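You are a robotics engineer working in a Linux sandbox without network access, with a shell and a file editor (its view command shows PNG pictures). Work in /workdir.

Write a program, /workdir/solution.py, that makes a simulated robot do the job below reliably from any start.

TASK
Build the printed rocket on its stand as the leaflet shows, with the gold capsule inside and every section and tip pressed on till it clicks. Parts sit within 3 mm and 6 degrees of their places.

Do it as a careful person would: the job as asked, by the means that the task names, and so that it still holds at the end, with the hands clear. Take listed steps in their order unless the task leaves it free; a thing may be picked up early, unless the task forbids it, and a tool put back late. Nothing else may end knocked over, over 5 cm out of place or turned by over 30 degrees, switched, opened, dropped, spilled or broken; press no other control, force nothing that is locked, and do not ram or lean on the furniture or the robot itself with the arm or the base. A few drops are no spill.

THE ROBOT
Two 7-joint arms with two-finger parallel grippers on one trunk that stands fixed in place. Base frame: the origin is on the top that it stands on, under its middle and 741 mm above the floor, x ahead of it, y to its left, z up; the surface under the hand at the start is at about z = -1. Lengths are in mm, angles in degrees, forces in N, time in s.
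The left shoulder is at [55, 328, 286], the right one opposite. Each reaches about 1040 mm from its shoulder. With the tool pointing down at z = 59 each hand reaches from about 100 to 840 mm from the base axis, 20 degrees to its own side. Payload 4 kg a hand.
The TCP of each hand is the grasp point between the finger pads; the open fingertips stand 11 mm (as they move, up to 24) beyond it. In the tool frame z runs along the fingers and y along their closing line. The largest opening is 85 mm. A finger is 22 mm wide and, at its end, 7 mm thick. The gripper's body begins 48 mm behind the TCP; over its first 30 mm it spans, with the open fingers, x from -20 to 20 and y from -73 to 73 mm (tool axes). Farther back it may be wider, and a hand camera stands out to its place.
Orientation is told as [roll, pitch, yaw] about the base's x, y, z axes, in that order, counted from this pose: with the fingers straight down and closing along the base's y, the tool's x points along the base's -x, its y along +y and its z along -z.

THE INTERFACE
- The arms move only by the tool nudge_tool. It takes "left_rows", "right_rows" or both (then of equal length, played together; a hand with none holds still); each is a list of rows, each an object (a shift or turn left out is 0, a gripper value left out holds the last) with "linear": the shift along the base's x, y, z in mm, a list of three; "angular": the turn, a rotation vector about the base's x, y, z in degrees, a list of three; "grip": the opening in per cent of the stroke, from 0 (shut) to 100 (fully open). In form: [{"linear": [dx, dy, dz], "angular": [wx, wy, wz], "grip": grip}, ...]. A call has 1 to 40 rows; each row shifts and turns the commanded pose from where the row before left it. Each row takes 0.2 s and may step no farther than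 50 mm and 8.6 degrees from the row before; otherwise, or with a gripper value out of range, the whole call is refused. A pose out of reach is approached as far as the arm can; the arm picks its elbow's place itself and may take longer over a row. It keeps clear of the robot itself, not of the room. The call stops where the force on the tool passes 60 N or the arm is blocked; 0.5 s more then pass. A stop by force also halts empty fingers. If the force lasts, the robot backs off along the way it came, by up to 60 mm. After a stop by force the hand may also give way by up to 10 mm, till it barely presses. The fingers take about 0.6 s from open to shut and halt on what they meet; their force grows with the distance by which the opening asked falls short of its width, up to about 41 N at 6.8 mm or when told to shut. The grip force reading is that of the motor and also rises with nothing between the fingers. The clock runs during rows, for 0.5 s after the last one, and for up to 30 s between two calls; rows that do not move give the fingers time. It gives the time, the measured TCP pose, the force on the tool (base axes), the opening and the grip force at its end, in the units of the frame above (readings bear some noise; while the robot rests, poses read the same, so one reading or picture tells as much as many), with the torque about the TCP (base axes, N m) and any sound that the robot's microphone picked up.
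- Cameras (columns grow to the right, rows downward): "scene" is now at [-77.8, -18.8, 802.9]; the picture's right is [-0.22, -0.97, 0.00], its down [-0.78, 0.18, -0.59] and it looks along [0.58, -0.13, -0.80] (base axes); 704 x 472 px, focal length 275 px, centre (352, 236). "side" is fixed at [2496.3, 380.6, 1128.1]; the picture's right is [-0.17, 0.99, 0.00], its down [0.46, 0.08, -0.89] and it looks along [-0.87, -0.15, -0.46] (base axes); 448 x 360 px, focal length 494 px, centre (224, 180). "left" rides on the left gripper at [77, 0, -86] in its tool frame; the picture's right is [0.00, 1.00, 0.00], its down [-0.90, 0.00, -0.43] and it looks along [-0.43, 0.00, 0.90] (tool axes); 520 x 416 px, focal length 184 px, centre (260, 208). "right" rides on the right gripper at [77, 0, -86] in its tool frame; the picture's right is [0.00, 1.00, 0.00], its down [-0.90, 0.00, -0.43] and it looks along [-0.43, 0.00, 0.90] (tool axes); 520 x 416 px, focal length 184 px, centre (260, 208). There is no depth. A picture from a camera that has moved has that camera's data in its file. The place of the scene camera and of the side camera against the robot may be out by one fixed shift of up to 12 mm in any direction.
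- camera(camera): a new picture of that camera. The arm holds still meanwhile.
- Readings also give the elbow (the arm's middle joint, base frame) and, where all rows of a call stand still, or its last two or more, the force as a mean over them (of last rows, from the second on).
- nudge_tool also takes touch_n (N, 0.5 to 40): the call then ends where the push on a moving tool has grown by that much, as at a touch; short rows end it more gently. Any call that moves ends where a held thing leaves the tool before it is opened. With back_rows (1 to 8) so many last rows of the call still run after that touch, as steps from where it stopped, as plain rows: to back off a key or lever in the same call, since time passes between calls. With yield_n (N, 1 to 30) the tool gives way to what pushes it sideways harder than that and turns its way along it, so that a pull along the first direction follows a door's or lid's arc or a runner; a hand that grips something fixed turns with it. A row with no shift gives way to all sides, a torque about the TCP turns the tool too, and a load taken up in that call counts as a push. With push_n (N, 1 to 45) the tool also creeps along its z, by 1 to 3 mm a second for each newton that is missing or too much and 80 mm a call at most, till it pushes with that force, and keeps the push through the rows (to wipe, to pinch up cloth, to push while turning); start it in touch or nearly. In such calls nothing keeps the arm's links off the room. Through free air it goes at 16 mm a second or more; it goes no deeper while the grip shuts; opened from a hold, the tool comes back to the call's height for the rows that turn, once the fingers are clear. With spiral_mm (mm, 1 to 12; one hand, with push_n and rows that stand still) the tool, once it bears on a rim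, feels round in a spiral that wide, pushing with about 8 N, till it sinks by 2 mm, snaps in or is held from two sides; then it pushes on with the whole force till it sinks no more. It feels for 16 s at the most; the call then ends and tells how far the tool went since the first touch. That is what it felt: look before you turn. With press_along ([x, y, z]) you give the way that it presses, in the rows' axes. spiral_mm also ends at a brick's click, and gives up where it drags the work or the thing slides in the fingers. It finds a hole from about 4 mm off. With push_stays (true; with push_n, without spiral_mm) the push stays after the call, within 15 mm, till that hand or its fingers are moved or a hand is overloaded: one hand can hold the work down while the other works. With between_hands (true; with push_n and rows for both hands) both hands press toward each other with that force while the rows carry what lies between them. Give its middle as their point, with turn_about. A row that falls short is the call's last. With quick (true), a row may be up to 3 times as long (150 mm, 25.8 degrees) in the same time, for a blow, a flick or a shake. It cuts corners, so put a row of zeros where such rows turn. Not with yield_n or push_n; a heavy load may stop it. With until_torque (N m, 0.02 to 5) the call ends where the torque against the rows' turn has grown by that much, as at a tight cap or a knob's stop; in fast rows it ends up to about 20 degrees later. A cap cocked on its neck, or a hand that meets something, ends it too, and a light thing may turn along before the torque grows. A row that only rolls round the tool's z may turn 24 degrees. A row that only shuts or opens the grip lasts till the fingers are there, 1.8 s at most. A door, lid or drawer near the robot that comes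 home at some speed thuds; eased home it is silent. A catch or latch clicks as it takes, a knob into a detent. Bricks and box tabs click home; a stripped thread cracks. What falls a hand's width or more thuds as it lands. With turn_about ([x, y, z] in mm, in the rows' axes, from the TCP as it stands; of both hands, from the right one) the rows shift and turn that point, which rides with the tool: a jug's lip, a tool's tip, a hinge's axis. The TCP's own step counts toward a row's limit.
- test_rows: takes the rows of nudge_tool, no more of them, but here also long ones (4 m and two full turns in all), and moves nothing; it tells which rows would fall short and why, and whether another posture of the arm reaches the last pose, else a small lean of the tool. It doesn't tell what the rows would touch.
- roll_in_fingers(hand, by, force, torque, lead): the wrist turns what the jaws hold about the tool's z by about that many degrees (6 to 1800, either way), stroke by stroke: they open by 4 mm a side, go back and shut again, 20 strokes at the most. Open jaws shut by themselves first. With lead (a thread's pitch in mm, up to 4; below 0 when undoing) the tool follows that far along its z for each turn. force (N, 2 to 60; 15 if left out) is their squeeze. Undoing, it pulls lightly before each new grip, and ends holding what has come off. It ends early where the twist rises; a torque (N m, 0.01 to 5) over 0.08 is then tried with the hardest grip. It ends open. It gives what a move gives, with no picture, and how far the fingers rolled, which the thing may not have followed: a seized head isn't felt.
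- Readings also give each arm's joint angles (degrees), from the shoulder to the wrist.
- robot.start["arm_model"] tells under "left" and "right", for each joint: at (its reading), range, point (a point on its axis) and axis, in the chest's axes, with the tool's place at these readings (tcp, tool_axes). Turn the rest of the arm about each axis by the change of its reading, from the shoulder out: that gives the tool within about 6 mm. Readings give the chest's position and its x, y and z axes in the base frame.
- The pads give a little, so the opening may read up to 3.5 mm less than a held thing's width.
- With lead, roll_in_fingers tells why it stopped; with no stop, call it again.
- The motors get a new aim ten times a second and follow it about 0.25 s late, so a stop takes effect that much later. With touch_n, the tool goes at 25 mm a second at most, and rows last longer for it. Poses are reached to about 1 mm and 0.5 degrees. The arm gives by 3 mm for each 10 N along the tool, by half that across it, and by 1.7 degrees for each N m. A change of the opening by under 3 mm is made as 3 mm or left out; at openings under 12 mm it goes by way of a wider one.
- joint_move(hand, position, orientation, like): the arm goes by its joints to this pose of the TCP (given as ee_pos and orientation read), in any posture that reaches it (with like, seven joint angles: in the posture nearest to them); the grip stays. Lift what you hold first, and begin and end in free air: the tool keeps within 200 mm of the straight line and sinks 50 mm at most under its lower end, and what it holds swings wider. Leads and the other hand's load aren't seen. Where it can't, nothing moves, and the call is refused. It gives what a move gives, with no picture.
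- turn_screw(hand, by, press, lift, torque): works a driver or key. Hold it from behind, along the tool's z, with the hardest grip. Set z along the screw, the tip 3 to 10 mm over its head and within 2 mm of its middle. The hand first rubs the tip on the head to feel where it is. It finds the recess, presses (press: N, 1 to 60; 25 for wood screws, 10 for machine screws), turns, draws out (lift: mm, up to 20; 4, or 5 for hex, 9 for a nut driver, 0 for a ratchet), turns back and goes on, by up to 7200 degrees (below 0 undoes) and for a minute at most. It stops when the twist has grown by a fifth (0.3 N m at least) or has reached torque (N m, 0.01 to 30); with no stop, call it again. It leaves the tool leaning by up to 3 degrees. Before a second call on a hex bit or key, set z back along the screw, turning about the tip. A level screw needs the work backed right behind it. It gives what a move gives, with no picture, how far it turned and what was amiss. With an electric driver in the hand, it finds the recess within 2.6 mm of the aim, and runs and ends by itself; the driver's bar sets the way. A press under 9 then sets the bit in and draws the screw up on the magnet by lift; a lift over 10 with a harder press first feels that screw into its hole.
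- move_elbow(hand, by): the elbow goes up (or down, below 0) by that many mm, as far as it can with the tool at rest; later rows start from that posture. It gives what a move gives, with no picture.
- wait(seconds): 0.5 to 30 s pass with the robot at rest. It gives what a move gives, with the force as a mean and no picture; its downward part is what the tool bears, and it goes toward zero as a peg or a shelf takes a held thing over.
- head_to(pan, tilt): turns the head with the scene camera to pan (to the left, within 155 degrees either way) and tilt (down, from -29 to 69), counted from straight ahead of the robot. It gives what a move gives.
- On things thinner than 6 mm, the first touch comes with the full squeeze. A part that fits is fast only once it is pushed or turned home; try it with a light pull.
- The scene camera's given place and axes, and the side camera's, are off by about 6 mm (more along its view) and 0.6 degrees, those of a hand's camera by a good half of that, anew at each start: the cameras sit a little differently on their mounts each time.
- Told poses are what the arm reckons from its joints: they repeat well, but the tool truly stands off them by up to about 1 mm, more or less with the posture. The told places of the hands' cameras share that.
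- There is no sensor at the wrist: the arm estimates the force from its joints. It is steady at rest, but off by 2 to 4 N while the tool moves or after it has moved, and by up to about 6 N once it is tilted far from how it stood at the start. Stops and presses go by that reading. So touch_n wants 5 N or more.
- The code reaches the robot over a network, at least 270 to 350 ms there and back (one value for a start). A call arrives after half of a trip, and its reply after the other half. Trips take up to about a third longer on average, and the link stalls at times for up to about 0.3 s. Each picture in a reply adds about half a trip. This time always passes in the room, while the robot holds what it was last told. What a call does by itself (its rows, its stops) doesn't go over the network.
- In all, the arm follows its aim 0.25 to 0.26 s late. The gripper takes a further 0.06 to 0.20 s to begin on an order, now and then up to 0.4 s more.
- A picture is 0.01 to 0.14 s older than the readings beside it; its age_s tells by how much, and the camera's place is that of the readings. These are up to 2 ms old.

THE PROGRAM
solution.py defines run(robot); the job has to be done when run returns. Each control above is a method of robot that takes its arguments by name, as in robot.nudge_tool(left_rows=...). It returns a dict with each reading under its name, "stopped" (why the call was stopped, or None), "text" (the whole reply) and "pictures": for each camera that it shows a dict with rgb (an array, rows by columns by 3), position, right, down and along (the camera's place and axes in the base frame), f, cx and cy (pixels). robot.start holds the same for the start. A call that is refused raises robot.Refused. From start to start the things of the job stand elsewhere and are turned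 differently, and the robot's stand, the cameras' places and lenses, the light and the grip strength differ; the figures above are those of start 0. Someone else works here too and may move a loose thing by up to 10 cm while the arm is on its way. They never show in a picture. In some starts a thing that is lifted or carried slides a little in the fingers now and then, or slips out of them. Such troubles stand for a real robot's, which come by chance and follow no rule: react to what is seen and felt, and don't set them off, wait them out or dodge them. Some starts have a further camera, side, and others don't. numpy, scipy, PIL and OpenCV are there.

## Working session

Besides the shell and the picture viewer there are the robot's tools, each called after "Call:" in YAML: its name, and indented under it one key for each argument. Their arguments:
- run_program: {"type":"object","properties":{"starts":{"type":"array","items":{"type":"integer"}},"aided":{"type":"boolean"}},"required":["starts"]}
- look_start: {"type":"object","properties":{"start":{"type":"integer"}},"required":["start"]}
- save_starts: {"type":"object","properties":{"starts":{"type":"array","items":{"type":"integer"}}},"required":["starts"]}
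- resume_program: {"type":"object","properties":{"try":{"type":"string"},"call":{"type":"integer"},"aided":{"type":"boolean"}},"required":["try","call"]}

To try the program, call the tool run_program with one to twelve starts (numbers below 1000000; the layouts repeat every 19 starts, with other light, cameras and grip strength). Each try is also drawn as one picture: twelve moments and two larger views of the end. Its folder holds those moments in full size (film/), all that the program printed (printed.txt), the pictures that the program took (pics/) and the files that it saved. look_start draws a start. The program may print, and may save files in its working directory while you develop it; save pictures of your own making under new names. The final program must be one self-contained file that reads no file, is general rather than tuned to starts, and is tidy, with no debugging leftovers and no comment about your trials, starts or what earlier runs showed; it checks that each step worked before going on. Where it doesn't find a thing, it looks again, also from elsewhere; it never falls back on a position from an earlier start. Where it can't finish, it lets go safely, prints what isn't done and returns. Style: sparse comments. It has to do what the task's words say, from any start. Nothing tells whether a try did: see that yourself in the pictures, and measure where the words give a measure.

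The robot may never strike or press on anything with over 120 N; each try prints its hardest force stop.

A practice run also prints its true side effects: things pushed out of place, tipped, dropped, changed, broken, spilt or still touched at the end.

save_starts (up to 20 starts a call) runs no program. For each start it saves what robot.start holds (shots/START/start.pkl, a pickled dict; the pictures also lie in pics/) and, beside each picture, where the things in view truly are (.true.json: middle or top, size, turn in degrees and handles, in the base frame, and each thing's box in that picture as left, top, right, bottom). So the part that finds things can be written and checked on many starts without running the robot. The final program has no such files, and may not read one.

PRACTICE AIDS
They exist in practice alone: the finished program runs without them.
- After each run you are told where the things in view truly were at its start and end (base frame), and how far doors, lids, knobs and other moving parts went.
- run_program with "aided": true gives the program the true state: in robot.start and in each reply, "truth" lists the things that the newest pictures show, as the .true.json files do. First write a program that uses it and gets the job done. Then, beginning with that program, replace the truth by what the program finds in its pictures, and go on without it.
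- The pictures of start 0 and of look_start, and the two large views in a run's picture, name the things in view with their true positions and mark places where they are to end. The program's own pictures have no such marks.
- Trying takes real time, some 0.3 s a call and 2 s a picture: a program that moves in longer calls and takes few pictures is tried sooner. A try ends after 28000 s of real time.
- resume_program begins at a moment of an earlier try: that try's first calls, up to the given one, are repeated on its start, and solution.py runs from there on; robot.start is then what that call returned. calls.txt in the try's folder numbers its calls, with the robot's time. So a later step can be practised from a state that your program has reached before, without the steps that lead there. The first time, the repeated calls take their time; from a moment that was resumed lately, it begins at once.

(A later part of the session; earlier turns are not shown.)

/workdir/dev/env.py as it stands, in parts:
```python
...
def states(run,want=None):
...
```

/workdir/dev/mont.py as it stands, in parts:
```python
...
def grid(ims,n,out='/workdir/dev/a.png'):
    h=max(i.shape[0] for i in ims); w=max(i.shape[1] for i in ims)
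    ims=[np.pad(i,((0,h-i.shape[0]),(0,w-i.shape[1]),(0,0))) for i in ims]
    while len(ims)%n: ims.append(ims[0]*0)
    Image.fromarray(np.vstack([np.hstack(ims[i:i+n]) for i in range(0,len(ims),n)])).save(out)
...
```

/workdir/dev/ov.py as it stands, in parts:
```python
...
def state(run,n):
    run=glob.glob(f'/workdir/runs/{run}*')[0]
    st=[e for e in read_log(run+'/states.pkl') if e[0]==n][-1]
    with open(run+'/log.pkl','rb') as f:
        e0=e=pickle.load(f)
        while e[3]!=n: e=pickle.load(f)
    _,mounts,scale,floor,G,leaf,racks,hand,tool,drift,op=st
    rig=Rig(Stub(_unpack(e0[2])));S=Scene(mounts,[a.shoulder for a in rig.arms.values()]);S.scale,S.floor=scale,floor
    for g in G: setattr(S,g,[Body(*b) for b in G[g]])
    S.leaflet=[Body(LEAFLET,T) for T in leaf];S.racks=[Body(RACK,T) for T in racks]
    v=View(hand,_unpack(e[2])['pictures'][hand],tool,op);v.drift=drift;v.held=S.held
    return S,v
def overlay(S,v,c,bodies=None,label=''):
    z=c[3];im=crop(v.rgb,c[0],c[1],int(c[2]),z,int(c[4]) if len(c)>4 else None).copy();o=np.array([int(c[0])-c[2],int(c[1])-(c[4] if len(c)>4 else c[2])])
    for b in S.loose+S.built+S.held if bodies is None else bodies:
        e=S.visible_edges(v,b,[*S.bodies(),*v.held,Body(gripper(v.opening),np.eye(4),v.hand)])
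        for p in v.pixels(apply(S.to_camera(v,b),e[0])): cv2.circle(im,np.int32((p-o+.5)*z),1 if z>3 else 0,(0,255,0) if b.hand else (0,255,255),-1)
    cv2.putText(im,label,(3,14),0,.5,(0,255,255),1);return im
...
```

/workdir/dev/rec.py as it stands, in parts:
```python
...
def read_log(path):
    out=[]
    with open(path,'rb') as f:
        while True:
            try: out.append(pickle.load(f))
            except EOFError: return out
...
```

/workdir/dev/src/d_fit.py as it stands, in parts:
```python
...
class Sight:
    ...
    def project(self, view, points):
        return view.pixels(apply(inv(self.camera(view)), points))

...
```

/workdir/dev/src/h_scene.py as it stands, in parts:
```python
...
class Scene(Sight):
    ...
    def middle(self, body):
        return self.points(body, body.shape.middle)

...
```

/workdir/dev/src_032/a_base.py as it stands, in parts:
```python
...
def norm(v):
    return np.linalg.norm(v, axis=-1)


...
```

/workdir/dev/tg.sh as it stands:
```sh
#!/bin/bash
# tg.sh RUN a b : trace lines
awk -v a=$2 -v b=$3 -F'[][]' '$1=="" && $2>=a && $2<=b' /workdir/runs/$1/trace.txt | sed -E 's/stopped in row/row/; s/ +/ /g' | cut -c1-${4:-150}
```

View /workdir/dev/a.png

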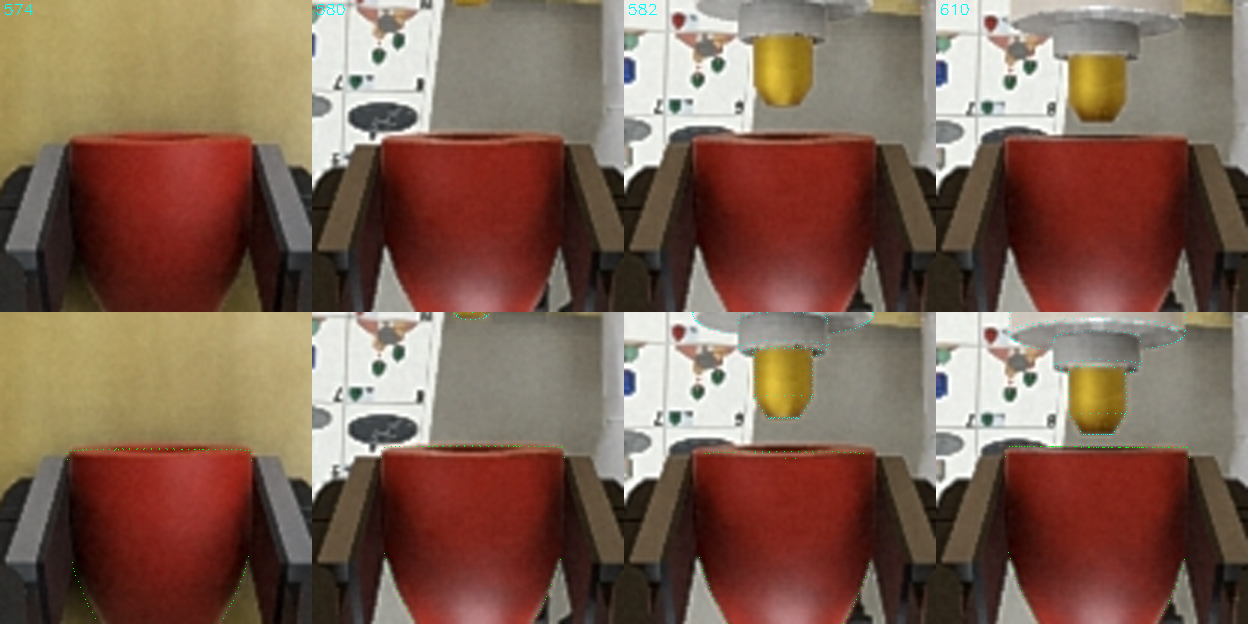

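```bash
cd /workdir/dev && cat > d3.py <<'E'
# d3.py RUN:n[:kind] ... [- r zoom] : crops round the nearest part of that kind (or the fingers)
__name__='x';exec(open('ov.py').read())
ims=[];a=sys.argv[1:];r,z=40,3
if '-' in a: i=a.index('-');r,z=[float(x) for x in a[i+1:]];a=a[:i]
for s in a:
    run,n,*k=s.split(':');N=[e[0] for e in read_log(glob.glob(f'/workdir/runs/{run}')[0]+'/states.pkl')];n=min(N,key=lambda m:abs(m-int(n)))
    S,v=state(run,n);c=np.array([260,230]);P=[S.project(v,S.middle(b)) for b in S.loose+S.built if k and b.kind==k[0]]
    c=[*min(P or [c],key=lambda p:norm(p-c)).round(),r,z]
    ims+=[overlay(S,v,c,[],str(n)),overlay(S,v,c)]
grid(ims[::2]+ims[1::2],len(a))
E
python3 d3.py 035_start42:79:tail 035_start42:88:tail 035_start38:169:fin 035_start38:176 035_start20:147:fin - 60 2; grep -E "^\[91\].*inspect" ../runs/035_start42/trace.txt | cut -d'|' -f4;  grep inspect ../runs/035_start20/trace.txt; ./tg.sh 035_start21 490 600 140 | grep -v "sight_\|confirm -> True"
```

```text
 fin [620.4 117.7  -1.1] yaw 166.7 tilt 90.0 q0.48 cpu 6
[147]  inspect -> True fin [739.7  -3.3  46.7] yaw 131.7 tilt 134.4 q0.67 cpu 4
[165]  inspect -> True fin [762.1 -13.9   3.7] yaw 142.2 tilt 90.0 q0.65
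[183]  inspect -> True fin [782.  -38.6   3.8] yaw 143.6 tilt 90.0 q0.69
[202]  inspect -> True fin [817.2 -50.8   3.8] yaw 143.5 tilt 90.0 q0.68
[223]  inspect -> True fin [840.  -72.2   3.7] yaw 147.2 tilt 90.0 q0.65
[244]  inspect -> True fin [867.5 -85.    3.8] yaw 149.2 tilt 90.0 q0.66
[262]  inspect -> True fin [890.4 -95.5   3.8] yaw 149.3 tilt 90.0 q0.68
[280]  inspect -> True fin [ 910.4 -102.6    3.8] yaw 157.3 tilt 90.0 q0.65
[299]  inspect -> True fin [ 936.8 -109.     3.8] yaw 160.9 tilt 90.0 q0.65
[490] verify -> [0.2 0.4 0.1] 0.74
[490] add =========== nose
[490] stage 
[490] pick nose [ 845. -174.6 13.8] yaw 127.0 tilt 92.0 q0.82 right cost 51 lean 20/13 w 42.7
[496] lower -> short 0.3 off [-0. 0.2] at [ 846.6 -182.4 27. ] F [ 0. -1.9 0.6] op 60.4 t 954 
[498] check_held -> False [10.1 -0. 12.5] ax [-55.3 -0. 15. ] score 0.71/0.71
[499] PRINT nose: it slipped out of the fingers
[499] recover 
[502] add =========== nose
[502] search 
[513] inspect -> True nose [ 843.5 -162. 19. ] yaw 127.2 tilt 112.8 q0.86
[513] stage 
[513] pick nose [ 843.5 -162. 19. ] yaw 127.2 tilt 112.8 q0.86 right cost 64 lean 29/13 w 42.7
[519] lower -> short 0.3 off [-0.1 -0.2] at [ 844.2 -175.5 28.3] F [ 0.9 -0.2 -0.6] op 64.0 t 1013 
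[521] check_held -> False [10. 0.1 12.5] ax [-55.4 0. 14.8] score 0.76/0.76
[522] TRUTH held err [ 1.7 -0.9 -0.4] tilt 113/113 nose cone
[522] pick -> True at [ 843.5 -175.2 116.5] F [-1.1 -2.4 -1.4] op 42.4 t 1018 
[522] set_down 
[523] HEARD thud [0.2, 0.5, -0.2]
[523] PRINT nose: it slipped out of the fingers
[523] recover 
[525] add =========== nose
[525] search 
[534] inspect -> False nose [ 704.9 -197. 20.5] yaw -156.3 tilt 113.0 q0.75
[548] inspect -> True nose [ 705.2 -197.7 18.9] yaw -158.1 tilt 112.7 q0.84
[548] stage 
[548] pick nose [ 705.2 -197.7 18.9] yaw -158.1 tilt 112.7 q0.84 right cost 30 lean 1/20 w 42.7
[555] lower -> short -0.2 off [-0.4 0.7] at [ 713.2 -193.6 28.9] F [ 0.3 -3.1 2.1] op 55.2 t 1106 
[557] check_held -> False [-9.5 0.5 10.4] ax [53. 0.3 21.7] score 0.82/0.82
[558] pick -> True at [ 712.9 -194. 118.2] F [-1.1 1.2 -0.3] op 41.6 t 1112 
[558] set_down 
[561] check_held -> False [-9.7 0.4 10.4] ax [53. 0.3 21.7] score 0.89/0.89
[564] lower -> short 1.8 off [0.2 0.5] at [196.7 105.1 25.8] F [0.2 0.4 5.6] op 41.6 t 1126 
[567] add =========== nose
[567] pick nose [202. 105. 13.9] yaw -180.0 tilt 92.0 q0.00 right cost 108 lean 32/60 w 42.7
[571] confirm -> False nose [192.7 99.7 20.6] yaw -7.6 tilt 113.0 q0.72
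[571] pick -> False at [180.1 105.2 113.7] F [ 0.8 -0.3 0.7] op 55.2 t 1142 
[571] add =========== nose
[583] inspect -> True nose [192.8 100.1 20.6] yaw -7.1 tilt 113.0 q0.68
[583] stage 
[583] pick nose [192.8 100.1 20.6] yaw -7.1 tilt 113.0 q0.68 right cost 15 lean 8/13 w 42.7
[589] lower -> short -0.4 off [-0.6 0.4] at [179.7 102.4 30.2] F [-0.7 -0.1 3.1] op 55.2 t 1188 
[591] check_held -> False [-10.7 -0.1 12.2] ax [55.3 -0.1 15.1] score 0.69/0.69
[592] pick -> True at [180. 102.3 120.4] F [-1.1 -2. 1.1] op 40.8 t 1193 
[592] set_down 
[594] check_held -> False [-10.8 -0.1 12.2] ax [55.3 -0.1 15.1] score 0.90/0.90
[596] lower -> short 2.6 off [-0.1 0.3] at [194.2 105.4 27.9] F [ 0.1 -1.7 4. ] op 40.8 t 1201 
[599] add =========== nose
[599] pick nose [202. 105. 13.9] yaw -180.0 tilt 92.0 q0.00 right cost 108 lean 32/60 w 42.7Traceback (most recent call last):
  File "/workdir/dev/d3.py", line 9, in <module>
    ims+=[overlay(S,v,c,[],str(n)),overlay(S,v,c)]
          ~~~~~~~^^^^^^^^^^^^^^^^^
  File "<string>", line 17, in overlay
  File "/workdir/dev/mont.py", line 13, in crop
    return cv2.resize(p[v+P-ry:v+P+ry,u+P-r:u+P+r],None,fx=s,fy=s,interpolation=cv2.INTER_CUBIC)
           ~~~~~~~~~~^^^^^^^^^^^^^^^^^^^^^^^^^^^^^^^^^^^^^^^^^^^^^^^^^^^^^^^^^^^^^^^^^^^^^^^^^^^
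cv2.error: OpenCV(4.12.0) /io/opencv/modules/imgproc/src/resize.cpp:4208: error: (-215:Assertion failed) !ssize.empty() in function 'resize'
```

View /workdir/dev/a.png

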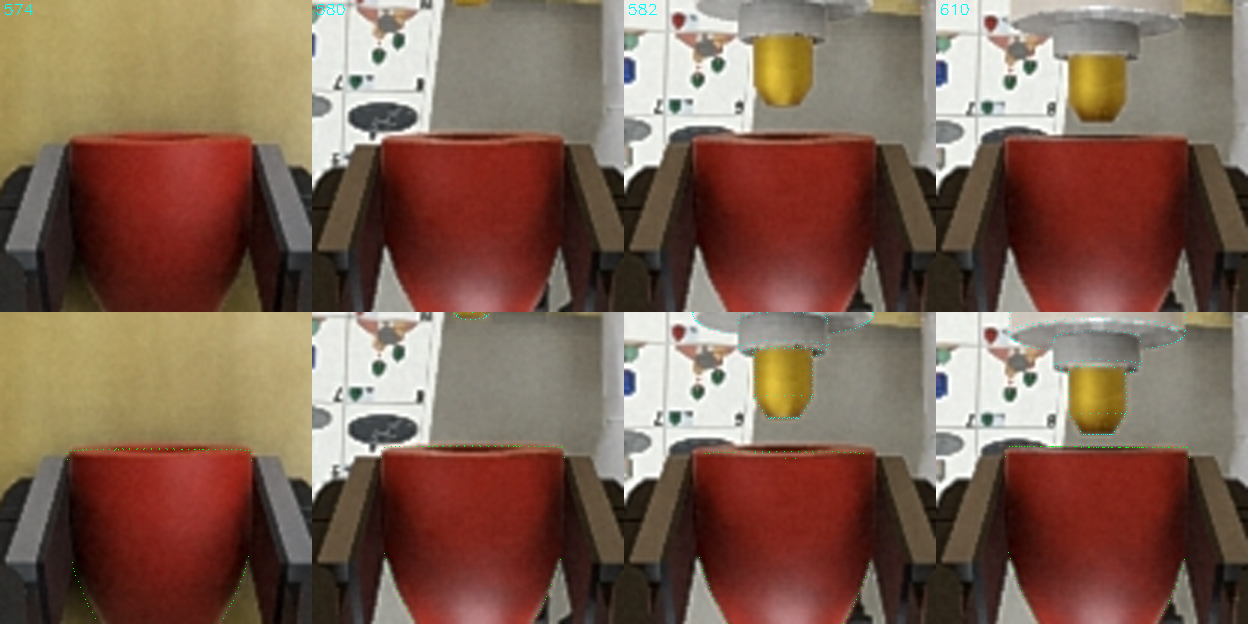

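```bash
cd /workdir/dev; cp -r src src_035; wc src/*.py; cat src/j_job.py
```

```text
    84    229   1835 src/a_base.py
    89    644   4756 src/b_shape.py
    69    555   3744 src/c_parts.py
   211   1431  11760 src/d_fit.py
    72    482   3512 src/e_arm.py
    67    394   3276 src/f_space.py
   271   1668  14158 src/g_rig.py
   270   2043  15690 src/h_scene.py
   141   1163   8624 src/i_plan.py
   647   3923  33818 src/j_job.py
  1921  12532 101173 total


# ---------------------------------------------------------------- the job

ORDER = ["tail", *["fin"] * 4, "collar", "booster", "booster", "tip", "tip", "tank", "band", "cabin", "capsule", "nose"]
# How a part goes onto its base, and the force with which the fingers that hold it push it down.
SLIDES, CLICKS, TIGHT = 12, 20, 36
Joint = collections.namedtuple("Joint", "base seats depth fit")
JOINTS = {
    "tail": Joint("stand", [pose((0, 0, 22))], 14, SLIDES),
    "fin": Joint("tail", [turned(Z, a) @ pose((13.5, 0, 6)) for a in (0, 90, 180, 270)], 44, SLIDES),
    "collar": Joint("tail", [pose((0, 0, 50))], 8, CLICKS),
    "booster": Joint("stand", [pose((k, k, 22)) for k in (PIN, -PIN)], 16, SLIDES),
    "tip": Joint("booster", [pose((0, 0, 62))], 7, TIGHT),
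    "tank": Joint("collar", [pose((0, 0, 13))], 8, CLICKS),
    "band": Joint("tank", [pose((0, 0, 36))], 8, CLICKS),
    "cabin": Joint("band", [pose((0, 0, 13))], 8, CLICKS),
    "capsule": Joint("cabin", [pose((0, 0, 26))], 8, SLIDES),
    "nose": Joint("cabin", [pose((0, 0, 26))], 8, CLICKS),
}
PROBES = np.array([(0, 0, 0), (0, 0, 0), (1, 0, 0), (-1, 0, 0), (0, 1, 0), (0, -1, 0), (2, 0, 0), (-2, 0, 0)])
SURVEY = [(480, -230), (200, -200), (220, 80), (520, 80), (800, 120), (820, -170)]


class Job:
    def __init__(self, robot):
        self.rig = Rig(robot)
        shoulders = [arm.shoulder for arm in self.rig.arms.values()]
        self.scene = Scene({**self.rig.mounts, "scene": np.eye(4)}, shoulders)
        starts = [p for h in HANDS for p in spine(self.rig.arms[h], self.rig.joints(h))]
        self.outline = np.vstack([*(disc(*p[:2], 60) for p in starts), disc(-100, 0, 60),
                                  *(disc(x, p[1], 90) for p in shoulders for x in (p[0], 280))])
        self.hand, self.calibrated, self.not_home, self.located = "right", set(), [], False
        self.lost_at = self.grasps = self.table = None

    def space(self, without=None):
        scene = self.scene
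        solids = scene.solids([b for b in scene.bodies() if b is not without])
        if not scene.built:
            solids.append(np.array(box((-300, 1300), (-800, 800), (LEAFLET.high[2] + 10,))))
        return Space(scene.floor, solids, self.outline, scene.wall_side())

    def hands(self):
        """The hands to work with: not one that has found no way out of its corner."""
        return [h for h in HANDS if h == "right" or h in self.calibrated or len(self.rig.dead_ends[h]) < 2]

    def planner(self, without=None):
        handicaps = {h: 8 * (h != self.hand) + 8 * (h == "left") + 8 * (h not in self.calibrated) for h in self.hands()}
        return Planner(self.rig, self.space(without), self.scene.scale, handicaps, 40 * bool(without))

    def look(self):
        view = self.rig.look(self.hand)
        view.held = list(self.scene.held)
        return view

    def travel(self, q):
        loads = [self.scene.points(b, b.shape.corners[::3]) for b in self.scene.held]
        self.rig.travel(self.hand, q, self.space(), loads)

    def use(self, hand):
        if hand != self.hand:
            self.travel(self.rig.parked[self.hand])
            self.hand = hand
        if hand not in self.calibrated:
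            self.calibrate([])

    def choose_parking(self, hand, planner):
        side = self.rig.arms[hand].shoulder[1]
        places = lattice((160, 240, 280), np.array([0.9, 1, 1.3, 1.6]) * side, [325])
        options = [(0.1 * p[0] - 0.1 * abs(p[1]) - sum(0.3 * min(400, norm((p - b.p)[:2])) for b in self.scene.built),
                    pose(p, tool_axes(yaw))) for p in places for yaw in range(0, 360, 45)]
        q = planner.best(hand, options, 85)[2]
        self.rig.parked[hand] = self.rig.joints(hand) if q is None else q

    # ------------------------------------------------------------ looking round

    def look_at(self, spot, distance, planner, wish=lambda R: 0):
        options, mount, space = [], self.scene.mounts[self.hand][:3, 3], planner.space
        for yaw, lean in lattice(range(0, 360, 30), (0, 20, 40, -20)):
            R = tool_axes(yaw, lean)
            T = pose(spot - R @ (mount + distance * unit((-0.15, 0, 1))), R)
            rise = max(0, 22 - space.headroom(apply(T, np.vstack(hand_points(85)))))
            hidden = space.above(np.linspace(spot, apply(T, mount) + rise * Z, 40)[4:], 0) < 0
            options.append((wish(R) + 0.3 * abs(lean) + 0.1 * rise + 40 * hidden, shifted(T, rise * Z)))
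        q = planner.best(self.hand, options, 85)[2]
        if q is None:
            return []
        self.travel(q)
        return [self.look()]

    def look_round(self, spot):
        """Close views of a spot from different sides."""
        planner, views = self.planner(), []

        def sameness(R):
            turn = min([norm(to_rotvec(R @ v.tool[:3, :3].T)) for v in views] + [150])
            tilt = min([angle_between(R[:, 2], v.tool[:3, 2]) for v in views] + [45])
            return 0.3 * (150 - turn) + 1.2 * (45 - tilt)

        self.rig.grip(self.hand, 85)
        for _ in range(3):
            views += self.look_at(spot, 200, planner, sameness) or self.look_at(spot, 330, planner, sameness)
        return views

    def get_clear(self):
        """Finds the leaflet in the first pictures, raises both hands over it and parks the left one."""
        rig, scene, pictures = self.rig, self.scene, self.rig.last["pictures"]
        overview = View("scene", pictures["scene"], rig.camera_pose(pictures["scene"]), 0)
        scene.find_leaflet([overview, *(rig.view(h, pictures[h]) for h in HANDS)])
        self.widen_outline([(570, 150), (570, -290)], 130)
        planner = self.planner()
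        for hand in HANDS:
            rise = 4 - planner.space.headroom(apply(rig.tool(hand), hand_points(85)[0]))
            if rise > 0:
                rig.shift(hand, rise * Z)
            rig.duck(hand)
        self.choose_parking("left", planner)
        try:
            rig.travel("left", rig.parked["left"], planner.space)
        except Failed:
            rig.parked["left"] = rig.joints("left")

    def overview(self, distance):
        planner = self.planner()
        self.rig.grip(self.hand, 85)
        return [view for x, y in SURVEY for view in self.look_at(np.array([x, y, 0]), distance, planner)]

    def survey(self):
        """Finds the leaflet, the stand and the parts."""
        rig, scene = self.rig, self.scene
        scene.mounts.update(rig.mounts)
        scene.scale, scene.floor, scene.built, scene.loose, scene.racks = 1.0, -4.0, [], [], []
        views = [self.look()] + self.overview(rig.random.uniform(400, 450))
        scene.find_leaflet(views)
        scene.find_stand(views)
        if not scene.built:
            raise Failed("the stand was not found")
        scene.find_leaflet(views)
        scene.find_missing(views)
        for body in scene.loose:
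            body.sure = True
        self.widen_outline([b.p for b in scene.loose + scene.built], 160)
        self.table = ConvexHull([b.p[:2] for b in scene.loose + scene.built] + [a.shoulder[:2] for a in rig.arms.values()])
        self.calibrate(views)
        self.choose_parking("right", self.planner())

    def find_rocket(self):
        """Finds the stand anew, and takes along what has been built on it."""
        scene, built = self.scene, self.scene.built
        scene.built = []
        try:
            stand = scene.find("stand", self.overview(self.rig.random.uniform(380, 450)), 0.25, built[0].p)
        finally:
            scene.built = built
        if stand:
            move = pose((stand.p - built[0].p) * (1, 1, 0) + built[0].p, stand.T[:3, :3])
            move = max((move @ turned(Z, a) @ inv(built[0].T) for a in (0, 180)), key=np.trace)
            for body in built:
                body.T = move @ body.T

    def widen_outline(self, places, radius):
        """Takes in the room around those places, short of the wall, and more of it on the side away from the wall."""
        points, way = np.vstack([disc(p[0], p[1], radius) for p in places]), self.scene.wall_side()[0]
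        for leaflet in self.scene.leaflet:
            points -= np.maximum(0, (points - leaflet.p) @ way - 190)[:, None] * way
        shoulders = [disc(*arm.shoulder[:2], 90) for arm in self.rig.arms.values()]
        self.outline = np.vstack([self.outline, points, np.vstack([points, *shoulders]) - 250 * way * Y])
        self.outline = self.outline[ConvexHull(self.outline[:, :2]).vertices]

    def calibrate(self, views):
        """Finds the true mount of the hand's camera from close views of the stand."""
        scene, first = self.scene, not self.calibrated
        stand = scene.built[0] if first else scene.built[0].moved(scene.built[0].T)
        others, near = [b for b in scene.bodies() if b.kind != "stand"], self.look_round(stand.p + 20 * Z)
        for reaches in ((12, 8, 6, 4, 3), (3, 2, 1.5, 1.5)):
            scene.fit([(v, stand) for v in views + near], {stand: [2, 2, 2, 0, 0, 2]}, others, reaches,
                      camera=MOUNT_SPREAD, scale=0.02 * first, drift=0.3)
        for view in near:
            scene.fit([(view, stand)], {}, others, [1.5])
            if stand.score < 0.35:
                scene.mounts[self.hand], self.located = self.rig.mounts[self.hand], False
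                raise Failed(f"the {self.hand} camera does not show the stand as expected")
        if first:
            for body in scene.loose + scene.racks:
                body.T = shifted(body.T, (stand.p[2] - scene.floor) * Z)
            scene.floor = stand.p[2]
        self.calibrated.add(self.hand)

    def inspect(self, kind, spot, body=None):
        """Looks closely at how a part lies near spot, or whether a lost one lies there."""
        scene, views = self.scene, self.look_round(spot)
        scene.loose = [b for b in scene.loose if b is not body]
        for view in views:
            scene.forget_moved(view)
        hints = [shifted(self.seat_pose(*s), dz * Z) @ turned(Z, spin) for s in self.open_seats(kind)
                 for dz in (0, 6) for spin in range(0, 90 if kind == "tail" else 1, 15)]
        body = scene.examine(kind, spot, views, hints)
        if body:
            body.sure = True
            scene.loose.append(body)
            self.widen_outline([body.p], 160)
        scene.find_missing(views, 0.55)
        return body is not None

    def search(self, kind):
        """Looks for a lost part, first where it was last known and then all over the table."""
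        scene, lost_at, self.lost_at = self.scene, self.lost_at, None
        if lost_at is not None and self.inspect(kind, lost_at * (1, 1, 0) + 20 * Z):
            return
        for hand, distance in ((self.hand, 330), (self.hands()[-(self.hand == "right")], 280)):
            self.use(hand)
            self.rig.grip(hand, 85)
            planner, here, views = self.planner(), self.rig.tool(hand)[:3, 3], []
            spots = lattice((150, 400, 650, 880), (-520, -290, -50, 200, 400), [0]) + self.rig.random.uniform(-40, 40, 3) * (1, 1, 0)
            for spot in sorted(spots[planner.space.within(spots[:, None]) > 50], key=lambda p: norm(p - here)):
                for view in self.look_at(spot, distance, planner):
                    views.append(view)
                    scene.forget_moved(view)
                    scene.find_missing(views[-4:], 0.45)
                if kind not in scene.missing():
                    return self.widen_outline([b.p for b in scene.loose], 160)
            evidence = {v: scene.evidence(v, kind, scene.bodies()) for v in views}
            if any(self.inspect(kind, spot) for spot, _ in itertools.islice(scene.sightings(kind, evidence), 3)):
                return

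    # ------------------------------------------------------------ picking and setting down

    def rise(self, space, least=0.0):
        """Straight up till the hand and its load are clear for travel."""
        rig, hand = self.rig, self.hand
        loads = [self.scene.points(b, b.shape.corners) for b in self.scene.held]
        height = 4 - space.headroom(apply(rig.aims[hand], np.vstack([*hand_points(round(rig.opening(hand))), *loads])))
        if max(height, least) > 1:
            rig.shift(hand, max(height, least) * Z, 22, ease=1)

    def pick(self, body, plan, space):
        """Takes up a loose part; gives False where it no longer lies as the plan had it."""
        rig, scene, hand = self.rig, self.scene, plan.hand
        self.use(hand)
        rig.grip(hand, plan.opening)
        self.travel(plan.over_source)
        self.lost_at, body.sure, on_body = body.p, False, inv(body.T) @ plan.source
        view = self.look()
        there = scene.confirm(body, view, True)
        scene.refresh(view)
        if not there or body not in scene.loose or not self.planner(body).fits(body.T @ on_body, plan.opening - 2, 1):
            return False
        lowest = apply(plan.source, hand_points(round(plan.opening))[0])[:, 2].min()
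        gap = scene.points(body, body.shape.corners)[:, 2].max() + 8 - lowest
        rig.line(hand, shifted(body.T @ on_body, gap * Z), 20)
        if not scene.confirm(body, self.look(), False):
            self.rise(space)
            return False
        grasp = body.T @ on_body
        if norm(grasp[:2, 3] - rig.tool(hand)[:2, 3]) > 1.5:
            rig.line(hand, shifted(grasp, gap * Z))
        if rig.lower(hand, grasp, 5, 8) > 2.5:
            raise Failed(f"the fingers met something beside the {body.kind}")
        rig.grip(hand, 0)
        if abs(rig.opening(hand) + 0.7 - plan.width) > 3:
            raise Failed(f"the fingers did not close on the {body.kind} as planned")
        scene.loose.remove(body)
        self.grasps = [shifted(inv(plan.grasp), (inv(rig.tool(hand)) @ grasp)[:3, 3] * (1, 0, 1))]
        scene.held = [Body(body.kind, self.grasps[0], hand)]
        rig.holding = hand, rig.opening(hand)
        self.check_held(self.look())
        self.rise(space)
        return True

    def check_held(self, view):
        """Fits the held part; tells whether it has slid in the fingers."""
        scene, held = self.scene, self.scene.held[0]

        def fitted(T, slide, turn, reaches=(12, 8, 4, 2, 1.5), swell=0.1):
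            body, spin = held.moved(T), 0.3 + 3 * abs(held.axis) * (held.kind == "tail")
            scene.fit([(view, body)], {body: [slide, 0.3, slide, spin[0], turn, spin[2]]}, scene.built, reaches, swell=swell)
            return body

        best = firm = max((fitted(T, 0.3, 0.5, (3, 2, 1.5), 0.2) for T in self.grasps), key=lambda b: b.score)
        pivot, least = pose((0, 0, fingertip(view.opening) - 8)), firm.score + 0.06
< truncated lines 293-366 >
...to a place or a side from which it can."""
        kind, fallback = body.kind, None
        rests = sorted((R for R in RESTS[kind] if R[2, 2] > -0.9), key=lambda R: R[2, 2] < 0.9)
        for leeway, spot, R in itertools.product((0, 1), self.free_spots(planner, 3), rests):
            # A lying tip is stood up on the rim of its base, from where it rights itself.
            on_rim = kind == "tip" and R[2, 2] > 0 > body.axis[2]
            poses = self.lying_at(kind, rot(Y, 22 * on_rim) @ R, spot, 2 * on_rim)
            plan = planner.transfer(body, [b.T for b in poses], False, 200, leeway)
            if plan:
                fallback = fallback or (plan, [b.T for b in poses])
                targets = [b.T for b in poses if on_rim or planner.transfer(b, seats, True, 200)]
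                plan = planner.transfer(body, targets, False, 100 * leeway, leeway)
                if plan:
                    break
        else:
            if not fallback:
                return self.drag(body, planner)
            plan, targets = fallback
        if self.pick(body, plan, planner.space):
            self.set_down(targets, planner)

    def hover(self, points, opening, planner, way=np.zeros(3)):
        """Takes the fingertips over one of the points, with room to move on by way; gives the tool's pose on it."""
        axes = [tool_axes(yaw, lean) for yaw, lean in lattice(range(0, 360, 15), (0, 8, -8, 16, -16, 24, -24, 40))]
        tools = [pose(p - R[:, 2] * fingertip(opening), R) for p in points for R in axes]
        options = [(3 * slant(T[:3, :3]), T) for T in tools
                   if not way.any() or all(planner.fits(shifted(T, k * way), opening) for k in (0, 0.5, 1))]
        plans = {h: planner.best(h, options, opening) for h in planner.handicaps}
        hand = min(plans, key=lambda h: plans[h][0] + planner.handicaps[h])
        _, tool, q = plans[hand]
        if q is not None:
            self.use(hand)
            self.rig.grip(hand, opening)
            self.travel(q)
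        return tool

    def drag(self, body, planner):
        """Draws a part that the fingers cannot get round toward open room, with their tips on its top."""
        rig, scene, space, middle = self.rig, self.scene, planner.space, self.scene.middle(body)
        corners, ways = scene.points(body, body.shape.corners), disc(0, 0, 36)
        crowding = [np.mean([space.height(corners + k * way, 3) > corners[:, 2].min() + 1 for k in (0.3, 0.6, 1)])
                    - 0.2 * unit(way) @ unit(middle - scene.built[0].p) + 0.1 * rig.random.random() for way in ways]
        tops = middle + np.vstack([0 * Z, disc(0, 0, 7)[::4]])
        tops[:, 2] = Space(scene.floor, scene.solids([body]), self.outline, scene.wall_side()).height(tops, 0)
        for way in ways[np.argsort(crowding)[:5]]:
            tool = self.hover(tops[tops[:, 2] > middle[2]], 0, planner, way)
            if tool is not None:
                rig.line(self.hand, shifted(tool, 12 * Z), 15)
                rig.lower(self.hand, shifted(tool, -9 * Z), 1, 5)
                rig.line(self.hand, shifted(rig.tool(self.hand), way - 2 * Z), 3, touch_n=15)
                body.sure = False
                return self.release()
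        raise Failed(f"the {body.kind} is out of reach")

    # ------------------------------------------------------------ assembling

    def seat_pose(self, base, seat):
        return base.T @ pose(seat[:3, 3] * self.scene.scale, seat[:3, :3])

    def open_seats(self, kind):
        built, joint = self.scene.built, JOINTS[kind]
        return [(base, seat) for base in built if base.kind == joint.base for seat in joint.seats
                if all(norm(b.p - self.seat_pose(base, seat)[:3, 3]) > 8 for b in built if b.kind == kind)]

    def sight_rocket(self, view, part):
        """Ties the rocket as built so far to the view; gives a copy of one part with its play fitted too."""
        scene, own = self.scene, part.moved(part.T)
        scene.fit([(view, b) for b in scene.built], {tuple(scene.built): [1.5, 1.5, 0, 0, 0, 1.5]},
                  scene.bodies() + scene.held, drift=(0.7, 0.7, 0.4))
        self.match = np.average([b.score for b in scene.built], weights=[b.seen for b in scene.built])
        if self.match < 0.35:
            self.located = False
            raise Failed("the rocket is not where it was")
        own.T, others = part.T, [b for b in scene.bodies() + scene.held if b is not part]
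        scene.fit([(view, own)], {own: [0.4, 0.4, 0, 0, 0, 2 * (part.kind in ("tail", "fin"))]}, others, (3, 2, 1.5))
        return own

    def insert(self, seats, planner):
        """Lines the held part up over its seat and lowers it in; gives its pose there."""
        rig, scene, hand, held = self.rig, self.scene, self.hand, self.scene.held[0]
        T, view = self.carry([self.seat_pose(*s) for s in seats], planner)
        base, _ = min(seats, key=lambda s: norm(self.seat_pose(*s)[:3, 3] - T[:3, 3]))
        on_base, joint, as_planned = inv(base.T) @ T, JOINTS[held.kind], held.axis
        depth, seen = joint.depth * scene.scale, self.sight_rocket(view, base)

        def aim(height, offset=0.0):
            return shifted(seen.T @ on_base @ inv(held.T), height * Z + offset - view.drift)

        def check_grasp(view):
            if self.check_held(view) and angle_between(held.axis, as_planned) > 7:
                raise Failed(f"the {held.kind} has turned in the fingers")

        over = max([depth] + [scene.points(b, b.shape.high)[2] - T[2, 3] for b in scene.built if b.kind == "capsule"]) + 4
        rig.line(hand, aim(over + 2), 15)
        for i, offset in enumerate(PROBES @ T[:3, :3].T):
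            for _ in range(3):
                view = self.look()
                check_grasp(view)
                seen = self.sight_rocket(view, base)
                miss = norm(aim(over)[:2, 3] - rig.tool(hand)[:2, 3])
                rig.line(hand, aim(over, offset), 5, settle=3)
                if miss < 3:
                    break
            unloaded, sunk = rig.force(hand), 0
            if rig.lower(hand, aim(depth - 4, offset)) > 1.8 and (joint.fit == TIGHT or joint.fit == CLICKS and i % 3 == 2):
                sunk = rig.push(hand, aim(0, offset), 19 + 2 * i if joint.fit == TIGHT else 14 + i, unloaded)
            if rig.tool(hand)[2, 3] < aim(depth - 2.2)[2, 3] or joint.fit == TIGHT and sunk > 0.7:
                break
            rig.line(hand, aim(over), 5)
        else:
            raise Failed(f"the {held.kind} does not go in")
        if joint.fit == TIGHT:
            rig.push(hand, aim(0, offset), joint.fit, unloaded)
        elif not rig.snapped and (rig.lower(hand, aim(-2.5, offset), 2.5) > 4 or joint.fit == CLICKS):
            rig.push(hand, rig.tool(hand), joint.fit, unloaded)
        return base.T @ on_base

    def verify(self, body):
        """Looks whether a part that was let go is on its seat, and how high; if not, it counts as lost."""
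        scene, view, best = self.scene, self.look(), body.moved(body.T)
        self.sight_rocket(view, body)
        for height in np.arange(0, JOINTS[body.kind].depth + 2, 3):
            fitted = body.moved(shifted(body.T, height * Z))
            if height < 7 or best.score < 0.6:
                scene.fit([(view, fitted)], {fitted: [0.5, 0.5, 2, 0, 0, 2]}, [b for b in scene.bodies() if b is not body], (3, 2, 1.5))
            best = fitted if fitted.score > best.score + 0.02 else best
        self.fitted = best.p - body.p, best.score
        shows = view.colours[COLOURS[body.kind]][(scene.mask(view, [best]) > 0) & ~scene.covered(view, [])]
        if best.score < 0.4 or shows.sum() <= 0.2 * shows.size or norm((best.p - body.p)[:2]) > 3.5:
            raise Failed(f"the {body.kind} is not on its seat")
        return best.p[2] - body.p[2]

    def press(self, body, height, force):
        """Presses a part that stands that high over its seat home, from above."""
        rig, scene = self.rig, self.scene
        opening, top = {"nose": 16, "tip": 8}.get(body.kind, 0), body.shape.high * Z + 14 * X * (body.kind == "fin")
        if opening:
            top = np.interp(opening / 2 / scene.scale, *body.shape.lathes[0][1][::-1].T) * Z
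        tool = self.hover([scene.points(body, top) + height * Z], opening, self.planner(body))
        if tool is None:
            raise Failed(f"the {body.kind} cannot be reached from above")
        view, hand = self.look(), self.hand
        tool = shifted(tool, -body.p)
        tool = shifted(tool, self.sight_rocket(view, body).p - view.drift)
        rig.line(hand, shifted(tool, 9 * Z), 10, settle=3)
        unloaded = rig.force(hand)
        if any(rig.lower(hand, shifted(tool, -beyond * Z)) > 1 for beyond in (5, 9 + max(height, 0))):
            rig.push(hand, tool, force, unloaded)
        self.release(20)

    def drive_home(self, body, height):
        clicks = JOINTS[body.kind].fit != SLIDES
        for force in (44, 52, 0) if clicks else (12, 0):
            if clicks and self.rig.snapped:
                return
            height = self.verify(body) if height is None else height
            if not clicks and height < 4:
                return
            if force:
                self.press(body, height, force)
            height = None
        self.not_home.append(body.kind)

    def found_seated(self, body, seats):
        """The pose on a seat of a lost part that has come to rest over it, or None."""
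        for T in seats:
            offset = inv(T) @ body.T
            if offset[2, 2] > 0.985 and norm(offset[:2, 3]) < 3 and -3 < offset[2, 3] < JOINTS[body.kind].depth + 2:
                return T @ turned(Z, heading(offset[:3, 0]) * (body.kind == "tail"))
        return None

    def add(self, kind):
        """One attempt at the next part of that kind; tells whether it is on."""
        scene = self.scene
        if kind in scene.missing():
            self.search(kind)
        for body in [b for b in scene.loose if b.kind == kind and not b.sure]:
            self.inspect(kind, scene.middle(body), body)
        parts, seats = [b for b in scene.loose if b.kind == kind], self.open_seats(kind)
        if not parts:
            raise Failed(f"the {kind} was not found")
        targets = [self.seat_pose(*s) for s in seats]
        for body in [b for b in parts if norm((scene.middle(b) - scene.built[0].p)[:2]) < 95] or parts:
            planner, T = self.planner(body), self.found_seated(body, targets)
            plan = planner.transfer(body, targets, True)
            if plan or T is not None:
                break
        else:
            self.stage(body, targets, planner)
            return False
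        if T is not None:
            scene.loose.remove(body)
            return self.secure(Body(kind, T), body.p[2] - T[2, 3])
        self.rig.snapped = False
        if not self.pick(body, plan, planner.space):
            return False
        return self.secure(Body(kind, self.insert(seats, planner)))

    def secure(self, body, height=None):
        """Lets go of a part on its seat and sees to it that it is home; if that fails, it counts as lost."""
        self.scene.built.append(body)
        try:
            self.release()
            self.drive_home(body, height)
        except Failed:
            self.scene.built.remove(body)
            self.lost_at = body.p
            raise
        self.lost_at = None
        return True

    def recover(self, attempt):
        """Sets down whatever the hand still holds, and raises the hand."""
        rig, scene = self.rig, self.scene
        if scene.held and not rig.holding:
            scene.held, self.lost_at = [], rig.tool(self.hand)[:3, 3]
            rig.robot.wait(seconds=2)
        if not scene.held:
            return self.release()
        planner, held = self.planner(), scene.held[0]
        rig.unload(self.hand)
        self.rise(planner.space)
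        rests, lift = (RESTS[held.kind], 0) if attempt < 2 else ([(rig.tool(self.hand) @ held.T)[:3, :3]], 3 * (attempt - 2))
        self.set_down([b.T for spot in self.free_spots(planner, 2 + attempt) for R in rests
                       for b in self.lying_at(held.kind, R, spot, lift)], planner)

    def persist(self, name, step, attempts):
        """Tries a step till it gives True, freeing the hand after each failure."""
        for _ in range(attempts):
            try:
                if not self.located:
                    self.find_rocket() if self.calibrated else self.survey()
                    self.located = True
                if step():
                    return True
            except (Failed, self.rig.robot.Refused) as failure:
                print(f"{name}: {failure}")
                if not self.free_hand():
                    break
        return False

    def free_hand(self):
        for attempt in range(6):
            try:
                self.recover(attempt)
                return True
            except (Failed, self.rig.robot.Refused) as failure:
                print(f"letting go: {failure}")
        return False

    def review(self):
        """Looks the finished rocket over from several sides and names what is amiss."""
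        scene = self.scene
        views = self.look_round(scene.built[0].p + 90 * Z)
        scene.fit([(v, b) for v in views for b in scene.built], {}, scene.bodies(), drift=1.5)
        for body in scene.built:
            fitted = body.moved(body.T)
            scene.fit([(v, fitted) for v in views], {fitted: [2, 2, 2, 2, 2, 2 * has_heading(body)]},
                      [b for b in scene.bodies() if b is not body])
            shift, turn = norm(fitted.p - body.p), norm(to_rotvec((fitted.T @ inv(body.T))[:3, :3]))
            self.reviewed(body.kind, fitted.p - body.p, "%.1f seen %.0f score %.2f" % (turn, fitted.seen, fitted.score))
            if fitted.seen > 40 and (shift > 3 or turn > 6 or fitted.score < 0.25):
                print(f"Not sure: the {body.kind} seems {shift:.1f} mm and {turn:.0f} degrees off its place.")
        return True

    def reviewed(self, *a):
        pass

    def park(self):
        self.travel(self.rig.parked[self.hand])
        return True

    def build(self):
        self.get_clear()
        todo = list(ORDER)
        while todo and self.persist(todo[0], lambda: self.add(todo[0]), 14):
            todo.pop(0)
        if not todo:
            self.persist("last look", self.review, 2)
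        if self.located and not self.scene.held:
            self.persist("parking", self.park, 2)
        if todo:
            print("Not done, still to be put on:", ", ".join(todo))
        if self.not_home:
            print("Not done, pressed on but not home:", ", ".join(self.not_home))
        if not todo and not self.not_home:
            print("The rocket is built.")


def run(robot):
    try:
        Job(robot).build()
    except (Failed, robot.Refused) as failure:
        print(f"Not done, the rocket could not be begun: {failure}")
```

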